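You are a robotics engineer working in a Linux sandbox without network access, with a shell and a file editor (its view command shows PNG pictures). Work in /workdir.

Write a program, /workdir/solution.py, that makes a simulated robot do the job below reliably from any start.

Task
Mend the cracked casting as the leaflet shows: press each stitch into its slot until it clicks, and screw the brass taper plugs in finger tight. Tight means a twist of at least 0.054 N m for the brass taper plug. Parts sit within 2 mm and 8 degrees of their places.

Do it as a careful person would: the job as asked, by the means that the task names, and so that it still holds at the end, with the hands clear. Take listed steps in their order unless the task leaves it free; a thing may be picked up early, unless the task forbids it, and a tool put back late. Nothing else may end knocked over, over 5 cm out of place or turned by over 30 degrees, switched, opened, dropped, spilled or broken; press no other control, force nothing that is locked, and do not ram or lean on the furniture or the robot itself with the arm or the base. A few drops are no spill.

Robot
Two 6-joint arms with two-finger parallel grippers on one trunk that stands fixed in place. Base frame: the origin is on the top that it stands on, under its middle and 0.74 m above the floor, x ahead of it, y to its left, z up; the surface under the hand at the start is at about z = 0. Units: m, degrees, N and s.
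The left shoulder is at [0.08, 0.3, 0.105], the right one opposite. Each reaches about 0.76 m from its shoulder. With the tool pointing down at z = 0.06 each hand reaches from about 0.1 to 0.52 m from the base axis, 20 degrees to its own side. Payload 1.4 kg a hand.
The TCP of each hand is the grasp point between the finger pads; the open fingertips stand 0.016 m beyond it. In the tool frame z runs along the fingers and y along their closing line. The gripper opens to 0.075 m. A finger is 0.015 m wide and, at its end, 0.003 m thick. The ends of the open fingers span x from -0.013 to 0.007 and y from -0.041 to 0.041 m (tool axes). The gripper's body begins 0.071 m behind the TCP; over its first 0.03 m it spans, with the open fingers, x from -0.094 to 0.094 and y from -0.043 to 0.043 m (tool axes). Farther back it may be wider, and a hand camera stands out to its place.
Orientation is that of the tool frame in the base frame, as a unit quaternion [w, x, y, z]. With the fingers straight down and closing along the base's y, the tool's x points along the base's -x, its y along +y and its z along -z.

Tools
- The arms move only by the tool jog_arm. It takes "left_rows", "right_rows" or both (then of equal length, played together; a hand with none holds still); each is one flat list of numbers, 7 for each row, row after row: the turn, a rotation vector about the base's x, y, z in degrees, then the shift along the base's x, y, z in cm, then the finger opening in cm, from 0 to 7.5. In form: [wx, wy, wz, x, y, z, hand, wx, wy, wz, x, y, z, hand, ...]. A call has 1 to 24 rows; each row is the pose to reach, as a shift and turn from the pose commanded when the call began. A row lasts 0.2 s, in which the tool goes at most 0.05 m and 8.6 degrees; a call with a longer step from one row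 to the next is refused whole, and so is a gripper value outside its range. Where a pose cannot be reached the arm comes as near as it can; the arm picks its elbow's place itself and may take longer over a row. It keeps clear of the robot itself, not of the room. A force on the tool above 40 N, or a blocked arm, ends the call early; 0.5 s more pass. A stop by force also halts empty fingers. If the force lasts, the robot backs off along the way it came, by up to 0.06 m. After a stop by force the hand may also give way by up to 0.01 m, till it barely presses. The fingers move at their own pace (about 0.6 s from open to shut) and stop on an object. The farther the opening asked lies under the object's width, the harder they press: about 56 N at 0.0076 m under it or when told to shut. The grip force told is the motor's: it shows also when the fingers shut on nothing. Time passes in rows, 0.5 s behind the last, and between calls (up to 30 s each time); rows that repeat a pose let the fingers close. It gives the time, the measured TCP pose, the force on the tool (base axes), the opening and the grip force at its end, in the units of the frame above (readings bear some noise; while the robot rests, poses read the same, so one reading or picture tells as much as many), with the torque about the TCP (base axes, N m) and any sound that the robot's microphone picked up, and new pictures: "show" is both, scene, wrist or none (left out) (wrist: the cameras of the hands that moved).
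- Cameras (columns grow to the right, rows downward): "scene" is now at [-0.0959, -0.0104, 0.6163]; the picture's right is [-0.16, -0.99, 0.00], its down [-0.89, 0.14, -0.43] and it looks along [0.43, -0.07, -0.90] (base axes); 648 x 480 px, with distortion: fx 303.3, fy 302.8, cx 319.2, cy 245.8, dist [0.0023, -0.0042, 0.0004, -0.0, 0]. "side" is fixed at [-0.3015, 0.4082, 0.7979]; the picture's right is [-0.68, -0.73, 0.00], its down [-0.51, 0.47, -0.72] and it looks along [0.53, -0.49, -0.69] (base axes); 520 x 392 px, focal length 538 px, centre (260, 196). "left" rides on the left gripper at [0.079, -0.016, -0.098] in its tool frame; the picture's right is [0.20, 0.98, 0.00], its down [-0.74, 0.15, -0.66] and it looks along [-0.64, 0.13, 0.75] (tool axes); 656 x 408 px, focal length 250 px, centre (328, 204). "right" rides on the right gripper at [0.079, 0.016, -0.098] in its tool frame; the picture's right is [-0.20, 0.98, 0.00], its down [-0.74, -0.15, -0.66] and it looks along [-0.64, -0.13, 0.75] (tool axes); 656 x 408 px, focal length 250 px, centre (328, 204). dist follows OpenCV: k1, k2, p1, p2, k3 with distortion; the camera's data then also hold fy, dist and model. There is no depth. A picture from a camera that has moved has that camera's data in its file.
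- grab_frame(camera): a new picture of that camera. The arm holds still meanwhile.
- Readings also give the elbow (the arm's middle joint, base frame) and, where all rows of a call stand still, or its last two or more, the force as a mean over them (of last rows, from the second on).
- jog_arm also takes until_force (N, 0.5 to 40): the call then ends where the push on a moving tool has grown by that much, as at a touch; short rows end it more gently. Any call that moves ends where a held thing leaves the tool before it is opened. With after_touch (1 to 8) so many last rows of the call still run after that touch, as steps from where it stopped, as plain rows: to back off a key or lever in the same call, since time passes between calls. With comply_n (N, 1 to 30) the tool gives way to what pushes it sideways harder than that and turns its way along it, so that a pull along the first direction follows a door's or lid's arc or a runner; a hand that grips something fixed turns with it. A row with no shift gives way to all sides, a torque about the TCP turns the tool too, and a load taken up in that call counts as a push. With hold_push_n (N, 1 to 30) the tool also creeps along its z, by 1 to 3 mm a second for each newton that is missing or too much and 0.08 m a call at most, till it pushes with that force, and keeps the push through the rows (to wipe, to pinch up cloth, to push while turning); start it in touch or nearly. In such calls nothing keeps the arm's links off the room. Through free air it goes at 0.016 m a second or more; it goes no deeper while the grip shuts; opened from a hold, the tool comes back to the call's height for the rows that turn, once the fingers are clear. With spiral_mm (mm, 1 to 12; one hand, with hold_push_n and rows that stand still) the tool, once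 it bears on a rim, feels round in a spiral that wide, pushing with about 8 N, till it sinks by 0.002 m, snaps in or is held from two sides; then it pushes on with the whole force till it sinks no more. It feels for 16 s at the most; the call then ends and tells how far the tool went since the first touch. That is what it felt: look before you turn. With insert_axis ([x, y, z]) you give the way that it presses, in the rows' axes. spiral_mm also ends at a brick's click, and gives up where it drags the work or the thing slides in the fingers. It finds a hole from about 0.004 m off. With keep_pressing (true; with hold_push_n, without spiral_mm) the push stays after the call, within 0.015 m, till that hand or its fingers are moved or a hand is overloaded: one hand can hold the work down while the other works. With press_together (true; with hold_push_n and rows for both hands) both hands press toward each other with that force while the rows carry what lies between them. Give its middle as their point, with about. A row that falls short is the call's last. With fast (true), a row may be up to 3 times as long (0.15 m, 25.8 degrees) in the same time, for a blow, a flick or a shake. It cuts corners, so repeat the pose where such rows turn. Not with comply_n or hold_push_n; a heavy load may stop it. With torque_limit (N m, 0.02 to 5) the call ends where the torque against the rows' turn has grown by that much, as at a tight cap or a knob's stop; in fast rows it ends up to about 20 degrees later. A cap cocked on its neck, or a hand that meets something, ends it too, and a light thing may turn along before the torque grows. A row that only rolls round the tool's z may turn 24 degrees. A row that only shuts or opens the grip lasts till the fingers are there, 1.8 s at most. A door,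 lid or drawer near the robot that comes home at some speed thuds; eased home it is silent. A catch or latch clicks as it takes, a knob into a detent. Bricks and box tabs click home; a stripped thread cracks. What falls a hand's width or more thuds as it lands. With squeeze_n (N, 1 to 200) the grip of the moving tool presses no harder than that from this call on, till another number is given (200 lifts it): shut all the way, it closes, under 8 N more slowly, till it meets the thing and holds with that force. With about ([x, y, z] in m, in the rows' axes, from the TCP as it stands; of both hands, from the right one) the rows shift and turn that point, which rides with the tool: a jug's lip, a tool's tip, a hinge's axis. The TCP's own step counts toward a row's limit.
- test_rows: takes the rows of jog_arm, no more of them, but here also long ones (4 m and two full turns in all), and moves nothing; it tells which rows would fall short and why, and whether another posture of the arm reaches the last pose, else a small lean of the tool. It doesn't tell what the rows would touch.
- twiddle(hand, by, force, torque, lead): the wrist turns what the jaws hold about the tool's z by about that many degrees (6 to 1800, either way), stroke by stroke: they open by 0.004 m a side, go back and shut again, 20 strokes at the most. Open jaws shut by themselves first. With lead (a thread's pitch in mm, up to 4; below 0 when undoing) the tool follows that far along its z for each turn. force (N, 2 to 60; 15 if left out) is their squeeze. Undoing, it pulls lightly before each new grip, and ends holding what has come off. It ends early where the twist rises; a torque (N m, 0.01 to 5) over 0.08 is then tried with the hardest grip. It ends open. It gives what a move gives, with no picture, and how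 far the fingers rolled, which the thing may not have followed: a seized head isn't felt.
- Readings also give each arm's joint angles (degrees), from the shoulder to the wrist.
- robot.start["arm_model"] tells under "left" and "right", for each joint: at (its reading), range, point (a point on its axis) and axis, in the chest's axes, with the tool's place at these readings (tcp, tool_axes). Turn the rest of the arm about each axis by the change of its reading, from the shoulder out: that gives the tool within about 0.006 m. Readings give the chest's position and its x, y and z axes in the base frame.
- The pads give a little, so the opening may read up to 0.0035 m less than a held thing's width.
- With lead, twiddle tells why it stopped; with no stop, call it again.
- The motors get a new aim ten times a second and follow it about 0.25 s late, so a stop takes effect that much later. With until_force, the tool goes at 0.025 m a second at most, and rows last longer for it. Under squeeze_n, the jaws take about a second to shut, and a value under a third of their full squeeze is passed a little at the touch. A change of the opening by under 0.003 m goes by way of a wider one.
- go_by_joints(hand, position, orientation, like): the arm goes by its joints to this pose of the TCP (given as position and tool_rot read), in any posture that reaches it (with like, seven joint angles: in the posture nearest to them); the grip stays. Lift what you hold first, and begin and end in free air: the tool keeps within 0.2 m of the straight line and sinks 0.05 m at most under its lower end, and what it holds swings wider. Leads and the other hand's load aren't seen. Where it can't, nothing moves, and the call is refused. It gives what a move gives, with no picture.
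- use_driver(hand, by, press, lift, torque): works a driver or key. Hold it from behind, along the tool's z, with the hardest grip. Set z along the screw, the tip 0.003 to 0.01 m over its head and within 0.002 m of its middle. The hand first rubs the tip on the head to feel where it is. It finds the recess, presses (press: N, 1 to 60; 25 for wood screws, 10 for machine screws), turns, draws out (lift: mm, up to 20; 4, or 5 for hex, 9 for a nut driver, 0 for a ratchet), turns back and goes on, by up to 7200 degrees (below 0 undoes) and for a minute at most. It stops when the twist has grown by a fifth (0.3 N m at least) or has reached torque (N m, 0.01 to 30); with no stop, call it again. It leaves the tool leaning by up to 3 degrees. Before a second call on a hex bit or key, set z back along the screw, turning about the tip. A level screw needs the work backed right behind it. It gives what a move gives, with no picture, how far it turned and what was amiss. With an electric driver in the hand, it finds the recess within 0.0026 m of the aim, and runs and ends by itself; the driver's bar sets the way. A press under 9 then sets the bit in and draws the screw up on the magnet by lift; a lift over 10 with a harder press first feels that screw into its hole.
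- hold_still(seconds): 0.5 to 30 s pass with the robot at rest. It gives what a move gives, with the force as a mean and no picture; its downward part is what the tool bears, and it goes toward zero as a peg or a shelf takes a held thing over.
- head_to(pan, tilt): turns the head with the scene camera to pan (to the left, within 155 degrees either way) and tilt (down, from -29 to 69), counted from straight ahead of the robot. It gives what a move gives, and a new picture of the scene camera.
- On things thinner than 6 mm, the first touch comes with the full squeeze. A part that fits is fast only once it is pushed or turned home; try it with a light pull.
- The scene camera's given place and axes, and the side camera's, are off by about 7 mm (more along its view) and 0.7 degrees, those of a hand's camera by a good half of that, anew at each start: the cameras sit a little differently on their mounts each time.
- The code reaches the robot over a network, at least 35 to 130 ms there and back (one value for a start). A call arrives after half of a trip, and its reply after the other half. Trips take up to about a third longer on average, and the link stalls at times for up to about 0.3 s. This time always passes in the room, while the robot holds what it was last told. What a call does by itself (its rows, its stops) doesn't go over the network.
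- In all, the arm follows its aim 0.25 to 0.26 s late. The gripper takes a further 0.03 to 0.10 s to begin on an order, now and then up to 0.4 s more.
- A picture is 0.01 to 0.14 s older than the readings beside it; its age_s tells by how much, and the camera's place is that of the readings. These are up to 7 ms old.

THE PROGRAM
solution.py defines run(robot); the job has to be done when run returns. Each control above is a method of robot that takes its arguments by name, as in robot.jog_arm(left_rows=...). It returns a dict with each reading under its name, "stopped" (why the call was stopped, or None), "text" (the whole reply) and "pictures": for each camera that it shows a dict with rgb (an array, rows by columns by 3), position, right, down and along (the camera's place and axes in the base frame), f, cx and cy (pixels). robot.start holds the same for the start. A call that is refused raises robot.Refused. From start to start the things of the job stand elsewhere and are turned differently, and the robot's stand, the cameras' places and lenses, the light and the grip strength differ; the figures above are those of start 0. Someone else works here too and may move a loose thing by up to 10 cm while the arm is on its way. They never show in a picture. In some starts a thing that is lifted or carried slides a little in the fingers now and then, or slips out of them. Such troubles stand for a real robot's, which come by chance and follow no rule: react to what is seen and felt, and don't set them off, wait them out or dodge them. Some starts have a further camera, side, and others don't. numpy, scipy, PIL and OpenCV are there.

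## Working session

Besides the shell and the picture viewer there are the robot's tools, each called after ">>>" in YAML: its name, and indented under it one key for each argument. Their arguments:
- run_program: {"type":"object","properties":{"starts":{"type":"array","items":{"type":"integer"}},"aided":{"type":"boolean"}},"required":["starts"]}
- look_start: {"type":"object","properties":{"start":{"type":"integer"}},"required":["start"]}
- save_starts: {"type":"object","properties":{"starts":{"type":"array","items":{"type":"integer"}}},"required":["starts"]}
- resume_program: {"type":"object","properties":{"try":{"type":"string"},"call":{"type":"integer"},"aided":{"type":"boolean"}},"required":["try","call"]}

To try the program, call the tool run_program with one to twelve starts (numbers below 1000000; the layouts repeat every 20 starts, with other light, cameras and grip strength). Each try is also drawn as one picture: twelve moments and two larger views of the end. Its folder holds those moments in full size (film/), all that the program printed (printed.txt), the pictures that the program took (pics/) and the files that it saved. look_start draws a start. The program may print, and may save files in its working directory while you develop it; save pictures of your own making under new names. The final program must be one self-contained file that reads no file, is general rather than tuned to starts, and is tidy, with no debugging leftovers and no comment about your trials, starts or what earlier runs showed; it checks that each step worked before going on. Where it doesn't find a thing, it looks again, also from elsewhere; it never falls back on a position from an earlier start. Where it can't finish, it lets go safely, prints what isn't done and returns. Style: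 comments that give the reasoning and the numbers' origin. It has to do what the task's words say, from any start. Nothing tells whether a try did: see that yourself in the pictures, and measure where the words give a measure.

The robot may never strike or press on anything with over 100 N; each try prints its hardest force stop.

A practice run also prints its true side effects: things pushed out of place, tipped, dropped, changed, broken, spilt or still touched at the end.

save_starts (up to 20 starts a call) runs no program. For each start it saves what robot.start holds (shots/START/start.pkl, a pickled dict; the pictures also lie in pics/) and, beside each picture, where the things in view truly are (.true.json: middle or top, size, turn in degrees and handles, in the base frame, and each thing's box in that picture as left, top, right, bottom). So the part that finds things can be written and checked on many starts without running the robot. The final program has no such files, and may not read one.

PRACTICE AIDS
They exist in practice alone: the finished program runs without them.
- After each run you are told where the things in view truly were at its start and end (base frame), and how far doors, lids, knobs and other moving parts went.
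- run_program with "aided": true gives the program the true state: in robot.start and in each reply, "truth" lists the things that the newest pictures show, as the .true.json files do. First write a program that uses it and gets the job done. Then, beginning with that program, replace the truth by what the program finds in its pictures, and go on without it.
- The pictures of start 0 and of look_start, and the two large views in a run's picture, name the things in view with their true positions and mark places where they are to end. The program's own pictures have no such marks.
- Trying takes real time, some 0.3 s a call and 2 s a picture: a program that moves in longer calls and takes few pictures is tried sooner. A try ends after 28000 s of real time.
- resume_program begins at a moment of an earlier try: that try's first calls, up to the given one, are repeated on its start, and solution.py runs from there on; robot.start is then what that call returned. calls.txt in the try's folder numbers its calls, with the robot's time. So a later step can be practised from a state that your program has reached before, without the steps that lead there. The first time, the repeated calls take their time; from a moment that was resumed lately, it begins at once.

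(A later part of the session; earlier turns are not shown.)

View /workdir/v/a.png

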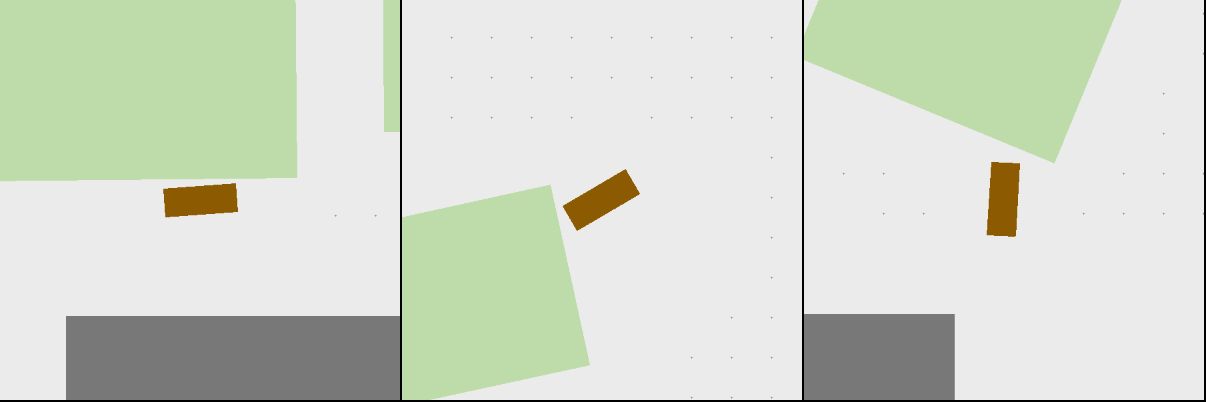

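```bash
cd /workdir && wc -l src/* && cat build.py && cat src/a_base.py src/b_arm.py
```

```text
   112 src/a_base.py
   125 src/b_arm.py
   292 src/c_vision.py
    59 src/d_things.py
    74 src/e_gripper.py
   204 src/f_hand.py
    90 src/g_bench.py
   114 src/h_scene.py
   168 src/i_find.py
   283 src/j_plan.py
   192 src/k_cell.py
   421 src/l_job.py
  2134 total
import sys,glob
def build(extra=(),out='solution.py',final=False):
    s=''.join(open(f).read().rstrip('\n')+'\n\n\n' for f in sorted(glob.glob('/workdir/src/*.py')))
    if final: s=''.join(l for l in s.splitlines(True) if not l.rstrip().endswith('# DEV'))
    s+=''.join(open(f).read() for f in extra)
    open('/workdir/'+out,'w').write(s.rstrip('\n')+'\n')
if __name__=='__main__':
    build((),'lib.py');open('/workdir/lib.py','a').write('\ndef note(*a): pass\n')
    build(sys.argv[1:],final=len(sys.argv)==1)
import copy
import re
from collections import namedtuple
from contextlib import suppress
from itertools import product
from math import cos, sin

import cv2
import numpy as np
from scipy.spatial.transform import Rotation

MM, DEG = 0.001, np.pi / 180
X_AXIS, Y_AXIS, Z_AXIS = np.eye(3)
norm, inv = np.linalg.norm, np.linalg.inv


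# ---------------------------------------------------------------- rigid poses

def rot(vector):
    return cv2.Rodrigues(np.asarray(vector, float))[0]


def rot_x(angle):
    c, s = cos(angle), sin(angle)
    return np.array([[1, 0, 0], [0, c, -s], [0, s, c]])


def rot_y(angle):
    c, s = cos(angle), sin(angle)
    return np.array([[c, 0, s], [0, 1, 0], [-s, 0, c]])


def rot_z(angle):
    c, s = cos(angle), sin(angle)
    return np.array([[c, -s, 0], [s, c, 0], [0, 0, 1]])


def rotvec(matrix):
    return Rotation.from_matrix(matrix).as_rotvec()


def pose(position=(0, 0, 0), rotation=np.eye(3)):
    matrix = np.eye(4)
    matrix[:3, :3], matrix[:3, 3] = rotation, position
    return matrix


def carry(frame, points):
    """Points given in a frame, as the frame's parent sees them."""
    return np.asarray(points) @ frame[:3, :3].T + frame[:3, 3]


def shifted(frame, shift):
    return pose(frame[:3, 3] + shift, frame[:3, :3])


def raised(frame, height):
    return shifted(frame, Z_AXIS * height)


def about(point, rotation):
    """A turn that leaves a point where it is."""
    return pose(point - rotation @ point, rotation)


def nudged(frame, step):
    """Shifted along the parent's axes and turned about its own."""
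    return pose(frame[:3, 3] + step[:3], frame[:3, :3] @ rot(step[3:6]))


def difference(target, frame):
    """The shift and the turn, both in the parent's axes, from frame to target."""
    return target[:3, 3] - frame[:3, 3], rotvec(target[:3, :3] @ frame[:3, :3].T)


def offset(frame, origin):
    """The step by which origin is nudged to frame."""
    return np.r_[frame[:3, 3] - origin[:3, 3], rotvec(origin[:3, :3].T @ frame[:3, :3])]


def between(start, end, share):
    return nudged(start, offset(end, start) * share)


def slopes(function, size, step=1e-5):
    """A function's value at zero, and its derivatives there as columns."""
    value = function(np.zeros(size))
    return value, np.array([function(d) - value for d in np.eye(size) * step]).T / step


def heading(direction):
    return np.arctan2(direction[1], direction[0])


def angle_between(a, b):
    return np.arccos(np.clip(a @ b / norm(a) / norm(b), -1, 1))


def spread(shift_mm, turn_deg):
    """Six standard deviations of a pose; each half is one number or three."""
    return np.r_[np.ones(3) * shift_mm * MM, np.ones(3) * turn_deg * DEG]


def grid(*axes):
    return np.stack(np.meshgrid(*axes, indexing="ij"), -1).reshape(-1, len(axes)).astype(float)


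def circle(radius, height, corners=16, start=0.0):
    angle = start + np.arange(corners) * 2 * np.pi / corners
    return np.c_[radius * np.cos(angle), radius * np.sin(angle), np.full(corners, height)]


# ---------------------------------------------------------------- the arm's geometry

# Lengths and joint ranges are those of robot.start["arm_model"]; the left arm mirrors the right.
UPPER_ARM, FOREARM, WRIST_LINK = 0.264, np.array([0.245, 0, 0.06]), 0.0739
WRIST_CENTRE = np.array([-0.044, 0, -0.1664])  # in the tool frame
LOWEST = np.array([-148, -88, 18, -88, 2, -118]) * DEG  # the elbow is kept from straightening (at 14)
HIGHEST = np.array([173, 118, 175, 88, 178, 118]) * DEG
DOWN = np.diag([-1.0, 1, -1])


def arm_base(side):
    return np.array([0.06, 0.3 * side, 0.105])


def pointing_down(yaw, pitch=0.0, roll=0.0):
    """A tool rotation; with a positive pitch the fingers point away from the camera's side."""
    return rot_z(yaw) @ rot_y(-pitch) @ rot_x(roll) @ DOWN


def links(joints, side):
    """The tool's pose for six joint angles, and a point on each joint and its axis."""
    turn = rot_z(-side * joints[0])
    shoulder = arm_base(side) + 0.02 * turn[:, 0]
    upper = turn @ rot_y(joints[1])
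    elbow = shoulder + UPPER_ARM * upper[:, 2]
    lower = upper @ rot_y(joints[2] - np.pi / 2)
    pitch_joint = elbow + lower @ FOREARM
    link = lower @ rot_y(joints[3] - np.pi / 2)
    wrist = pitch_joint - WRIST_LINK * link[:, 2]
    swung = link @ rot_x(side * (joints[4] - np.pi / 2))
    tool = swung @ rot_z(side * joints[5]) @ DOWN
    places = np.array([arm_base(side), shoulder, elbow, pitch_joint, wrist, wrist])
    axes = np.array([-side * Z_AXIS, turn[:, 1], turn[:, 1], turn[:, 1], side * link[:, 0], side * swung[:, 2]])
    return pose(wrist - tool @ WRIST_CENTRE, tool), places, axes


def solve_joints(tool, side):
    """The joint angles for a tool pose with the elbow up, or None if it is too far away."""
    wrist = carry(tool, WRIST_CENTRE) - arm_base(side)
    turn = heading(wrist)
    local = rot_z(-turn) @ tool[:3, :3] @ DOWN
    pitch = np.arctan2(local[0, 2], local[2, 2])
    out, up = np.hypot(*wrist[:2]) - 0.02 + WRIST_LINK * sin(pitch), wrist[2] + WRIST_LINK * cos(pitch)
    forearm = np.hypot(FOREARM[0], FOREARM[2])
    bend = (out ** 2 + up ** 2 - UPPER_ARM ** 2 - forearm ** 2) / (2 * UPPER_ARM * forearm)
    if abs(bend) > 1:
        return None
    shoulder = np.arctan2(out, up) - np.arctan2(forearm * np.sqrt(1 - bend ** 2), UPPER_ARM + forearm * bend)
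    elbow = np.arccos(bend) + np.arctan2(FOREARM[2], FOREARM[0])
    return np.array([-side * turn, shoulder, elbow, pitch - shoulder - elbow + np.pi,
                     np.pi / 2 - side * np.arcsin(np.clip(local[1, 2], -1, 1)),
                     side * np.arctan2(local[1, 0], local[1, 1])])


def room_to_limits(joints, margin=0.0):
    return -1.0 if joints is None else min((joints - LOWEST - margin).min(), (HIGHEST - joints - margin).min())


def weight_torques(joints, side):
    """What each joint bears of the arm's own weight (N m), from rough masses of the links."""
    tool, places, axes = links(joints, side)
    masses = np.array([0, 1.47, 0.98, 0.47, 0.4, 0.7])
    middles = np.r_[(places[:4] + places[1:5]) / 2, [places[4], carry(tool, [-0.035, 0, -0.09])]]
    outer_mass = np.cumsum(masses[::-1])[::-1]
    lever = np.cumsum((masses[:, None] * middles)[::-1], 0)[::-1] - outer_mass[:, None] * places
    return -9.81 * (lever[:, 1] * axes[:, 0] - lever[:, 0] * axes[:, 1])


class ArmModel:
    """Where a tool truly is, given the motors' readings; learnt from pictures of the casting.

    The errors are: the base's shift and turn, the joints' offsets, their sag per N m, a shift of
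    the hand on its flange, and a remainder (play in the gears) that is forgotten as the arm moves.
    """

    PRIOR = np.r_[spread(12, (0.4, 0.4, 0.8)), np.array([0.5, 1, 1.5, 2.5, 1.5, 2.5]) * DEG,
                  np.array([0.01, 0.1, 0.2, 0.8, 1, 1]) * DEG, np.full(3, 1.5 * MM), spread(0.9, 0.35)]

    def __init__(self, side):
        self.side, self.errors, self.doubt = side, np.zeros(len(self.PRIOR)), np.diag(self.PRIOR ** 2)
        self.joints = None

    def true_joints(self, joints, errors):
        return joints + errors[6:12] + errors[12:18] * weight_torques(joints, self.side)

    def tool(self, joints, errors=None):
        errors = self.errors if errors is None else errors
        flange = links(self.true_joints(joints, errors), self.side)[0]
        return nudged(np.eye(4), errors) @ flange @ nudged(pose(errors[18:21]), errors[21:])

    def readings_for(self, tool):
        """The joint readings at which the tool is truly at this pose, or None."""
        errors = self.errors
        flange = inv(nudged(np.eye(4), errors)) @ tool @ inv(nudged(pose(errors[18:21]), errors[21:]))
        true = solve_joints(flange, self.side)
        if true is None:
            return None
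        rough = 2 * true - self.true_joints(true, errors)
        return rough + true - self.true_joints(rough, errors)

    def moved_to(self, joints):
        if self.joints is not None:
            kept = np.ones(len(self.PRIOR))
            kept[21:] = 0.95 * np.exp(-norm(joints - self.joints) / (60 * DEG))
            self.errors = self.errors * kept
            self.doubt = self.doubt * np.outer(kept, kept) + np.diag((1 - kept ** 2) * self.PRIOR ** 2)
        self.joints = joints

    def learn(self, seen, truth, weight):
        """A Kalman step: a thing whose true pose is known was seen at this pose in the tool frame."""
        errors = self.errors
        for _ in range(2):
            miss, slope = slopes(lambda d: offset(self.tool(self.joints, errors + d) @ seen, truth), len(errors))
            doubt = inv(inv(self.doubt) + slope.T @ weight @ slope)
            errors = self.errors - doubt @ slope.T @ weight @ (miss + slope @ (self.errors - errors))
        self.errors, self.doubt = errors, (doubt + doubt.T) / 2

    def uncertainty(self):
        """Standard deviations of the tool's place (m) and turn (rad)."""
        tool = self.tool(self.joints)
        slope = slopes(lambda d: offset(self.tool(self.joints, self.errors + d), tool), len(self.errors))[1]
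        variance = np.diag(slope @ self.doubt @ slope.T)
        return np.sqrt(variance[:3].max()), np.sqrt(variance[3:].max())
```

```bash
cd /workdir && cat src/j_plan.py src/e_gripper.py
```

```text
# ---------------------------------------------------------------- choosing grasps and moves

PAD = np.array([-0.5 * MM, 0, FINGERTIP - 5 * MM])  # the spot of the pads that is laid on a part
TIP_CORNERS = grid([FINGER[0, 1], FINGER_FRONT], [0], [FINGERTIP])
ENTERED = 5.5 * MM  # a stitch is let go this deep in its slot, while the fingertips still clear the casting
PITCHES = np.array([0, 15, -15, 30, -30, -35, 40, 48, -45]) * DEG

# The tool's pose and the closing axis are in the part's frame; `low` grasps reach down to the table.
Grasp = namedtuple("Grasp", "tool closing width pitch low cost")
Move = namedtuple("Move", "part hand grasp ease target way")

# The hand's yaws at both ends of a clockwise stroke, and the one at which its camera looks across
# the crack, so that it sees a plug against bare casting.
Stroke = namedtuple("Stroke", "first last facing")

# How far each finger stays off the part and off everything else, how deep its wedge may brush what
# stands beside the part, and how far the elbow stays from straight, where its friction makes the
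# hand jerky: first with room to spare, then barely, and at last for a part that lies in a cranny.
# Close to its own base a hand must also roll away from it; closing then tips the part square.
Ease = namedtuple("Ease", "slack margin brush bend roll", defaults=[0.0])
ROOMY, TIGHT = Ease(8 * MM, 5 * MM, 0, 15 * DEG), Ease(4.5 * MM, 1.5 * MM, 0, 7 * DEG)
SNUG, WEDGED = Ease(3 * MM, 1 * MM, 2 * MM, 7 * DEG), Ease(2 * MM, 0, 4 * MM, 4 * DEG)
LAST_RESORTS = [SNUG, *(TIGHT._replace(slack=ROOMY.slack, roll=roll * DEG) for roll in (25, -25)), WEDGED]
SHUT, DRAG = Ease(0, 1.5 * MM, 0, 7 * DEG), 14 * MM


def up_axis(frame):
    """Which of a part's own axes points most nearly up."""
    axis = np.argmax(np.abs(frame[2, :3]))
    return np.eye(3)[axis] * np.sign(frame[2, axis])


def holds(kind, frame):
    """Where a part can be pinched: closing axis, width, spot, least height of the fingertips, cost."""
    if kind == "plug" and upright(frame):
        return [(rot_z(turn * DEG)[:, 1], HEAD_FLATS, Z_AXIS * 31 * MM, 20 * MM, 0) for turn in (0, 60, 120)]
    if kind == "plug" and not lies_flat(frame):
        return [(Y_AXIS, HEAD_FLATS, Z_AXIS * 27 * MM, 1.5 * MM, 0)]
    if kind == "plug":
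        across = np.cross(up_axis(frame), Z_AXIS)
        return [(across, 14 * MM, Z_AXIS * 27 * MM, 1.5 * MM, 0)] + [
            (Z_AXIS, PLUG_LENGTH, Z_AXIS * PLUG_LENGTH / 2 + across * aside * MM, 1.5 * MM, 2 + abs(aside) / 3)
            for aside in (0, 4, -4)]
    # Over a neck the pads bear on two lobes, so that the stitch lines up with them.
    lobes = lobe_centres(kind, 13.5 * MM)
    floor = 8.3 * MM if upright(frame) else 1.5 * MM
    return ([(Y_AXIS, 2 * STITCH_RADIUS, neck, floor, abs(neck[0]) / (10 * MM)) for neck in (lobes[1:] + lobes[:-1]) / 2]
            + [(X_AXIS, np.ptp(lobes[:, 0]) + 2 * STITCH_RADIUS, Z_AXIS * 12 * MM, 1.5 * MM, 3 + LOBES[kind] ** 2 / 8),
               (Z_AXIS, STITCH_HEIGHT, Z_AXIS * STITCH_HEIGHT / 2, 1.5 * MM, 2)])


def grasps(kind, frame):
    """All grasps of a resting part with the fingers closing level, the plainest first."""
    up, found = up_axis(frame), []
    bottom = (corners(part_box(kind, np.eye(4))) @ up).min() + (kind == "plug" and lies_flat(frame)) * 0.5 * MM
    for (axis, width, spot, floor, cost), sign, pitch in product(holds(kind, frame), (1, -1), PITCHES):
        if abs(axis @ up) < 0.5:
            rotation = np.array([np.cross(up, sign * axis), sign * axis, -up]).T @ rot_y(-pitch)
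            tool = pose(spot - rotation @ PAD, rotation)
            height = (carry(tool, TIP_CORNERS) @ up).min() - bottom
            tool = shifted(tool, up * max(0, floor - height))
            found.append(Grasp(tool, axis, width, pitch, max(height, floor) < 3 * MM, cost + abs(pitch) / (10 * DEG)))
    return sorted(found, key=lambda grasp: grasp.cost)


def pick_pose(frame, grasp, ease):
    return frame @ grasp.tool @ about(PAD, rot_x(ease.roll))


def lowest_tip(rotation):
    """From the TCP to the middle of what the shut fingers of a tool so turned touch first."""
    tips = TIP_CORNERS @ rotation.T
    return tips[tips[:, 2] < tips[:, 2].min() + 1 * MM].mean(0)


def place_frame(bench, index, foot):
    """The frame of a part in its place, with its foot at this height."""
    return bench.casting @ pose(PLACES[index][1] + Z_AXIS * (foot - CASTING_TOP))


def beside(bench, kind, frame):
    """A pose on the bare top of the casting: between a slot and the next hole, or next to a hole."""
    return shifted(frame, bench.casting[:3, :3] @ (X_AXIS * 14 * MM if kind == "plug" else -Y_AXIS * 10.5 * MM))


def nearest_first(hands, point):
    return sorted(hands, key=lambda hand: norm(point - arm_base(hand.side)))


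def plug_grasp(hole, yaw):
    """The tool's pose when it holds the head of a plug that stands at `hole`."""
    rotation = pointing_down(yaw)
    return pose(hole[:3, 3] + Z_AXIS * 31 * MM - rotation @ PAD, rotation)


class Planner:
    """Finds the next move that brings a part towards its place: there at once, or to a better spot first."""

    def __init__(self, bench, hands, part, index):
        self.bench, self.part, self.kind, self.index = bench, part, part.kind, index
        self.hands = nearest_first(hands, part.middle())
        self.boxes, self.known = bench.boxes(without=part), {}
        self.spots = self.free_spots(part)

    def remember(self, key, compute):
            self.known[key] = compute()

    def free_spots(self, part):
        """Bare spots of the table, roomy ones and those on the way to the casting first."""
        spots = self.bench.bare + Z_AXIS * 5 * MM
        room = distances(spots, self.boxes)
        way = norm(spots - self.bench.casting[:3, 3], axis=1) + norm(spots - part.middle(), axis=1)
        order = np.argsort(0.12 * way - np.minimum(room, 60 * MM))
        return self.bench.bare[[k for k in order if room[k] > 25 * MM]]

    def fits(self, hand, tool, opening, margin, brush=0.0, bend=ROOMY.bend):
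        """Whether the hand can come straight down to a pose without touching anything."""
        path = [hand.model.readings_for(raised(tool, z)) for z in (0, HOVER / 2, HOVER)]
        return (all(room_to_limits(joints, 3 * DEG) > 0 and joints[2] > LOWEST[2] + bend for joints in path)
                and all(self.bench.room(hand, joints, opening, self.boxes, brush) > margin for joints in path)
                and hand.may_stand(tool))

    def can_pick(self, hand, frame, grasp, ease):
        """Whether a grasp that has not failed before fits, and the camera sees the part on the way there."""
        tool = pick_pose(frame, grasp, ease)
        if any(name == hand.name and (np.abs(offset(tool, failed)) < spread(6, 10)).all() for name, failed in self.bench.failed):
            return False
        return (self.fits(hand, tool, opening_for(grasp, ease), ease.margin, ease.brush, ease.bend)
                and unblocked(points_on(shapes_of(self.bench, self.kind, frame)[-1], frame),
                              carry(raised(tool, HOVER), hand.mount[:3, 3]), self.boxes).mean() > 0.5)

    def stroke(self, hand):
        """The longest free stroke about the plug's hole, or None."""
        holes = [place_frame(self.bench, self.index, foot) for foot in (SEATED_FOOT, CASTING_TOP)]
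        out = heading(holes[0][:3, 3] - arm_base(hand.side))
        free = {turn: all(self.fits(hand, plug_grasp(hole, out + turn * DEG), 22 * MM, 4 * MM) for hole in holes)
                for turn in range(-105, 106, 15)}
        for length, middle in product((180, 120, 60), (0, 15, -15, 30, -30, 45, -45, 60, -60, 75, -75)):
            if all(free.get(turn) for turn in range(middle - length // 2, middle + length // 2 + 1, 15)):
                first, last = out + (middle + length / 2) * DEG, out + (middle - length / 2) * DEG
                across = heading(self.bench.casting[:3, 0]) + heading(hand.mount[:3, 3])
                return Stroke(first, last, np.clip(across, last, first))
        return None

    def target(self, hand, grasp):
        """Where a part so held stands on its place in the casting, if the hand can bring it there."""
        frame = place_frame(self.bench, self.index, CASTING_TOP)
        if self.kind == "plug":
            stroke = self.remember(hand.name, lambda: self.stroke(hand))
            if stroke and grasp.cost == 0:
                return pose(frame[:3, 3], pointing_down(stroke.facing) @ grasp.tool[:3, :3].T)
        elif grasp.closing[1] and grasp.pitch > -20 * DEG:  # leaning back farther, the fingers hide a short stitch
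            options = [frame @ pose(rotation=rot_z(turn)) for turn in (0, np.pi)]
            options = [frame for frame in options if self.fits(hand, raised(frame, -ENTERED) @ grasp.tool, 19 * MM, 2 * MM)
                       and self.fits(hand, beside(self.bench, self.kind, frame) @ grasp.tool, 12 * MM, 2 * MM)]
            return max(options, key=lambda frame: room_to_limits(hand.readings_for(frame @ grasp.tool)), default=None)
        return None

    def direct(self, frame, ease):
        """Only the arm that is nearer to the place is steady enough there."""
        hand = nearest_first(self.hands, place_frame(self.bench, self.index, 0)[:3, 3])[0]
        if frame[2, 2] > cos(6 * DEG):
            for grasp in grasps(self.kind, frame):
                target = self.remember(grasp.tool.tobytes(), lambda: self.target(hand, grasp))
                if target is not None and self.can_pick(hand, frame, grasp, ease):
                    return Move(self.part, hand, grasp, ease, target, "insert")
        return None

    def settings(self, up, grasp, to_upright):
        """The turns about the closing axis after which a held part can be set down, with the lean it then has.

        A stitch rights itself from a lean of up to 30 degrees, a plug from hardly any.
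        """
        side = np.cross(up, grasp.closing)
        for new_up, lean in product((up, side, -side), (0,) if self.kind == "plug" else (0, 10, -10)):
            halfway = up[2] < -0.9 and (self.kind == "plug" or abs(new_up[1]) > 0.9) or self.kind == "short"
            if new_up[2] > 0.9 or not to_upright and new_up[2] > -0.9 and (new_up is up or halfway):
                rest = np.array([np.cross(grasp.closing, new_up), grasp.closing, new_up])
                leaning = on_table(self.kind, rot_y(lean * DEG) @ rest)
                fingers, body = (carry(leaning @ grasp.tool, points)[:, 2].min() for points in hand_points(0))
                if fingers > 1.2 * MM and body > 4 * MM:
                    yield on_table(self.kind, rest), leaning

    def set_down(self, hand, grasp, settings, good):
        """The first spot and yaw at which the hand can set the part down so that it rests in a good pose."""
        reach = norm(self.spots[:, :2] - arm_base(hand.side)[:2], axis=1)
        spots, opening = self.spots[(reach > 0.17) & (reach < 0.4)], opening_for(grasp, ROOMY)
        for (rest, leaning), spot, yaw in product(settings, spread_out(spots, 12), range(0, 360, 30)):
            frame = pose(spot, rot_z(yaw * DEG))
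            room = distances(corners(part_box(self.kind, frame @ rest)), self.boxes).min()
            if room > 15 * MM and self.fits(hand, frame @ leaning @ grasp.tool, opening, 6 * MM) and good(frame @ rest):
                return frame @ leaning
        return None

    def relay(self, frame, ease, depth):
        """A move to the table after which `depth` more are enough; with 0, any move."""
        def good(rest):
            key = depth, (rest.round(4) + 0.0).tobytes()
            return depth == 0 or self.remember(
                key, lambda: self.direct(rest, ROOMY) if depth == 1 else self.relay(rest, ROOMY, 1))

        tried = 0
        for grasp, hand in product(grasps(self.kind, frame), self.hands):
            settings = list(self.settings(up_axis(frame), grasp, depth == 1))
            if settings and tried < 12 and self.can_pick(hand, frame, grasp, ease):
                target, tried = self.set_down(hand, grasp, settings, good), tried + 1
                if target is not None:
                    return Move(self.part, hand, grasp, ease, target, "set down")
        return None

    def drag(self):
        """A part that lies too close to something to be grasped is drawn clear with the shut fingertips."""
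        frame, box = self.part.frame, self.part.box()
        shifts = [rot_z(turn * DEG)[:, 0] * DRAG for turn in range(0, 360, 15)]
        shift = max(shifts, key=lambda shift: distances(corners(box) + shift, self.boxes).min())
        top = np.r_[carry(frame, Z_AXIS * 24 * MM)[:2] if self.kind == "plug" else box.frame[:2, 3], corners(box)[:, 2].max()]
        for pitch, hand, turn in product(PITCHES, self.hands, (90, -90, 0, 180)):
            rotation = pointing_down(heading(shift) + turn * DEG, pitch)
            grasp = Grasp(inv(frame) @ pose(top - lowest_tip(rotation), rotation), None, 0, pitch, False, 0)
            if all(self.can_pick(hand, shifted(frame, shift * share), grasp, SHUT) for share in (0, 1)):
                return Move(self.part, hand, grasp, SHUT, shifted(frame, shift), "drag")
        return None


def next_move(bench, hands, index):
    """The easiest move towards filling a place, with any part of its kind."""
    planners = [Planner(bench, hands, part, index) for part in bench.loose(PLACES[index][0])]
    ways = [*product(range(3), (ROOMY, TIGHT)), *((depth, ease) for ease in LAST_RESORTS for depth in range(3))]
    for (depth, ease), planner in product(ways, planners):
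        move = planner.relay(planner.part.frame, ease, depth) if depth else planner.direct(planner.part.frame, ease)
        if move:
            return move
    return None


def move_aside(bench, hands, parts):
    """A move that takes one of these parts to a free spot of the table."""
    moves = (Planner(bench, hands, part, None).relay(part.frame, ease, 0)
             for ease, part in product((ROOMY, TIGHT, *LAST_RESORTS), parts))
    return next(filter(None, moves), None)


def spot_for(bench, hand):
    """Where a hand can get rid of the part that it holds."""
    part, grasp = hand.held.part, hand.held.move.grasp
    planner = Planner(bench, [hand], part, None)
    target = planner.set_down(hand, grasp, planner.settings(up_axis(part.frame), grasp, False), lambda rest: True)
    if target is None:
        raise Trouble("no free spot is within reach")
    return target


def drag_free(bench, hands, parts):
    return next(filter(None, (Planner(bench, hands, part, None).drag() for part in parts)), None)


def opening_for(grasp, ease):
    return min(grasp.width + 2 * ease.slack, WIDE_OPEN)


def on_table(kind, rotation):
    """A part so turned, with its middle over the origin and its lowest corner on the table."""
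    box = corners(part_box(kind, pose(rotation=rotation)))
    return pose(-np.r_[box.mean(0)[:2], box[:, 2].min()], rotation)


def at_rest(kind, frame):
    """The pose in which a part comes to rest on the table when it is let go with a slight lean."""
    level = rot(np.cross(frame[:3, :3] @ up_axis(frame), Z_AXIS)) @ frame[:3, :3]
    return shifted(on_table(kind, level), part_box(kind, frame).frame[:3, 3] * [1, 1, 0])


def spread_out(spots, count):
    """The first few spots that are at least 40 mm apart."""
    kept = []
    for spot in spots:
        if len(kept) < count and all(norm(spot - other) > 40 * MM for other in kept):
            kept.append(spot)
    return kept


# ---------------------------------------------------------------- the gripper as its camera sees it

# Straight edges of the right hand's fingers (mm, tool frame, shut): which finger, then both ends
# in such an order that the finger lies to the left in the picture. The left hand is the mirror image.
FINGER_EDGES = np.array([
    (-1, 7.1, -3.4, 11.7, 6.9, -7.3, -10.1), (-1, 7.2, -8.9, -14.9, 7.0, -22.0, -46.5),
    (-1, 5.8, -23.9, -49.7, 5.7, -24.0, -65.2), (-1, -46.0, -1.9, -30.2, -7.3, 0.3, 12.6),
    (1, 6.6, 7.6, -9.7, 6.7, 3.8, 11.3), (1, 6.8, 24.9, -52.0, 6.9, 9.5, -15.5),
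    (1, 6.5, 25.6, -59.7, 6.5, 25.6, -54.6), (-1, -4.2, -0.1, 16.1, 3.0, -0.1, 16.3),
    (1, -5.5, -0.5, 15.0, -58.3, 2.8, -43.5), (1, -40.7, 25.2, -60.9, 4.3, 25.3, -61.0),
    (-1, 7.7, 34.1, -63.4, 6.8, 20.5, -62.8)])
EDGES_WHEN_NARROW = 8  # the others are hidden under an opening of 50 mm

# A finger's cross-sections (mm): z, the x of its sloping back, and its thickness. Its front is flat.
FINGER = np.array([(16.3, -4.3, 3), (-11, -29, 7.5), (-52, -62, 25), (-70, -62, 25)]) * MM
FINGER_FRONT, FINGERTIP, FINGER_TAPER, WIDE_OPEN = 6.8 * MM, 16.8 * MM, 0.17, 75 * MM


def camera_as_drawn(side):
    """The hand camera's pose in the tool frame, as the robot's description gives it."""
    right, along = np.array([0.203 * side, 0.9792, 0]), np.array([-0.6424, 0.133 * side, 0.7547])
    axes = Rotation.from_matrix(np.array([right, np.cross(along, right), along]).T).as_matrix()
    return pose([0.079, -0.016 * side, -0.0983], axes)


class FingerEdges:
    """The fingers' edges at an opening, in the frame of the camera as it is drawn."""

    colour = "black"

    def __init__(self, side, gap):
        edges = FINGER_EDGES[:None if gap > 50 * MM else EDGES_WHEN_NARROW]
        ends = (edges[:, 1:].reshape(-1, 2, 3) * MM + edges[:, :1, None] * Y_AXIS * gap / 2) * [1, -side, 1]
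        self.side, self.ends = side, carry(inv(camera_as_drawn(side)), ends)

    def contour(self, view, frame):
        share = np.linspace(0, 1, 12)[:, None]
        along = np.diff(view.project(carry(frame, self.ends)), axis=1)[:, 0]
        outward = along[:, ::-1] * [self.side, -self.side] / norm(along, axis=1)[:, None]
        points = self.ends[:, :1] * (1 - share) + self.ends[:, 1:] * share
        return points.reshape(-1, 3), np.repeat(outward, len(share), 0)


def finger_pieces(gap, sign):
    """One finger and the rail behind it as convex pieces."""
    rings = [grid([back, FINGER_FRONT], sign * (gap / 2 + np.array([-0.7 * MM, thick])), [z])
             for z, back, thick in FINGER]
    return [grid([FINGER_FRONT], [-0.065, 0.065], [-0.062, -0.12])] + [np.r_[a, b] for a, b in zip(rings, rings[1:])]


def finger_points():
    """Points on the finger at +y when shut, closer together towards its tip."""
    points = []
    for z in np.array([16.8, 14.5, 12, 9.5, 7, 4, 1, -3, -7, -11, -16, -22, -30, -41, -52]) * MM:
        back, thick = (np.interp(-z, -FINGER[:, 0], FINGER[:, k]) for k in (1, 2))
        points.append(grid(np.linspace(back, FINGER_FRONT, int((FINGER_FRONT - back) / (8 * MM)) + 2), [0, thick], [z]))
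    return np.concatenate(points)


# The body's lowest corners (motor, rail, camera) are where it meets a flat surface when tilted.
FINGER_POINTS = finger_points()
BODY_POINTS = np.r_[grid(np.linspace(-95, -20, 5), [-40, -20, 0, 20, 40], [-52]),
                    grid([-45, -20, 7], [-65, -40, -20, 0, 20, 40, 65], [-60]),
                    grid([45, 65, 86], [-40, -20, 0, 20, 40], [-88]),
                    grid([-95, 94], [-40, 0, 40], [-125]), grid([-45, 7], [-65, 65], [-100])] * MM


def hand_points(gap, brush=0.0):
    """The fingers are wedges: once their tips are in a gap, their outer faces may `brush` its sides so deep."""
    wedge = np.minimum((FINGERTIP - FINGER_POINTS[:, 2]) * FINGER_TAPER, brush) * (FINGER_POINTS[:, 1] > 0)
    finger = FINGER_POINTS + Y_AXIS * (gap / 2 - wedge[:, None])
    return np.r_[finger, finger * [1, -1, 1]], BODY_POINTS
```

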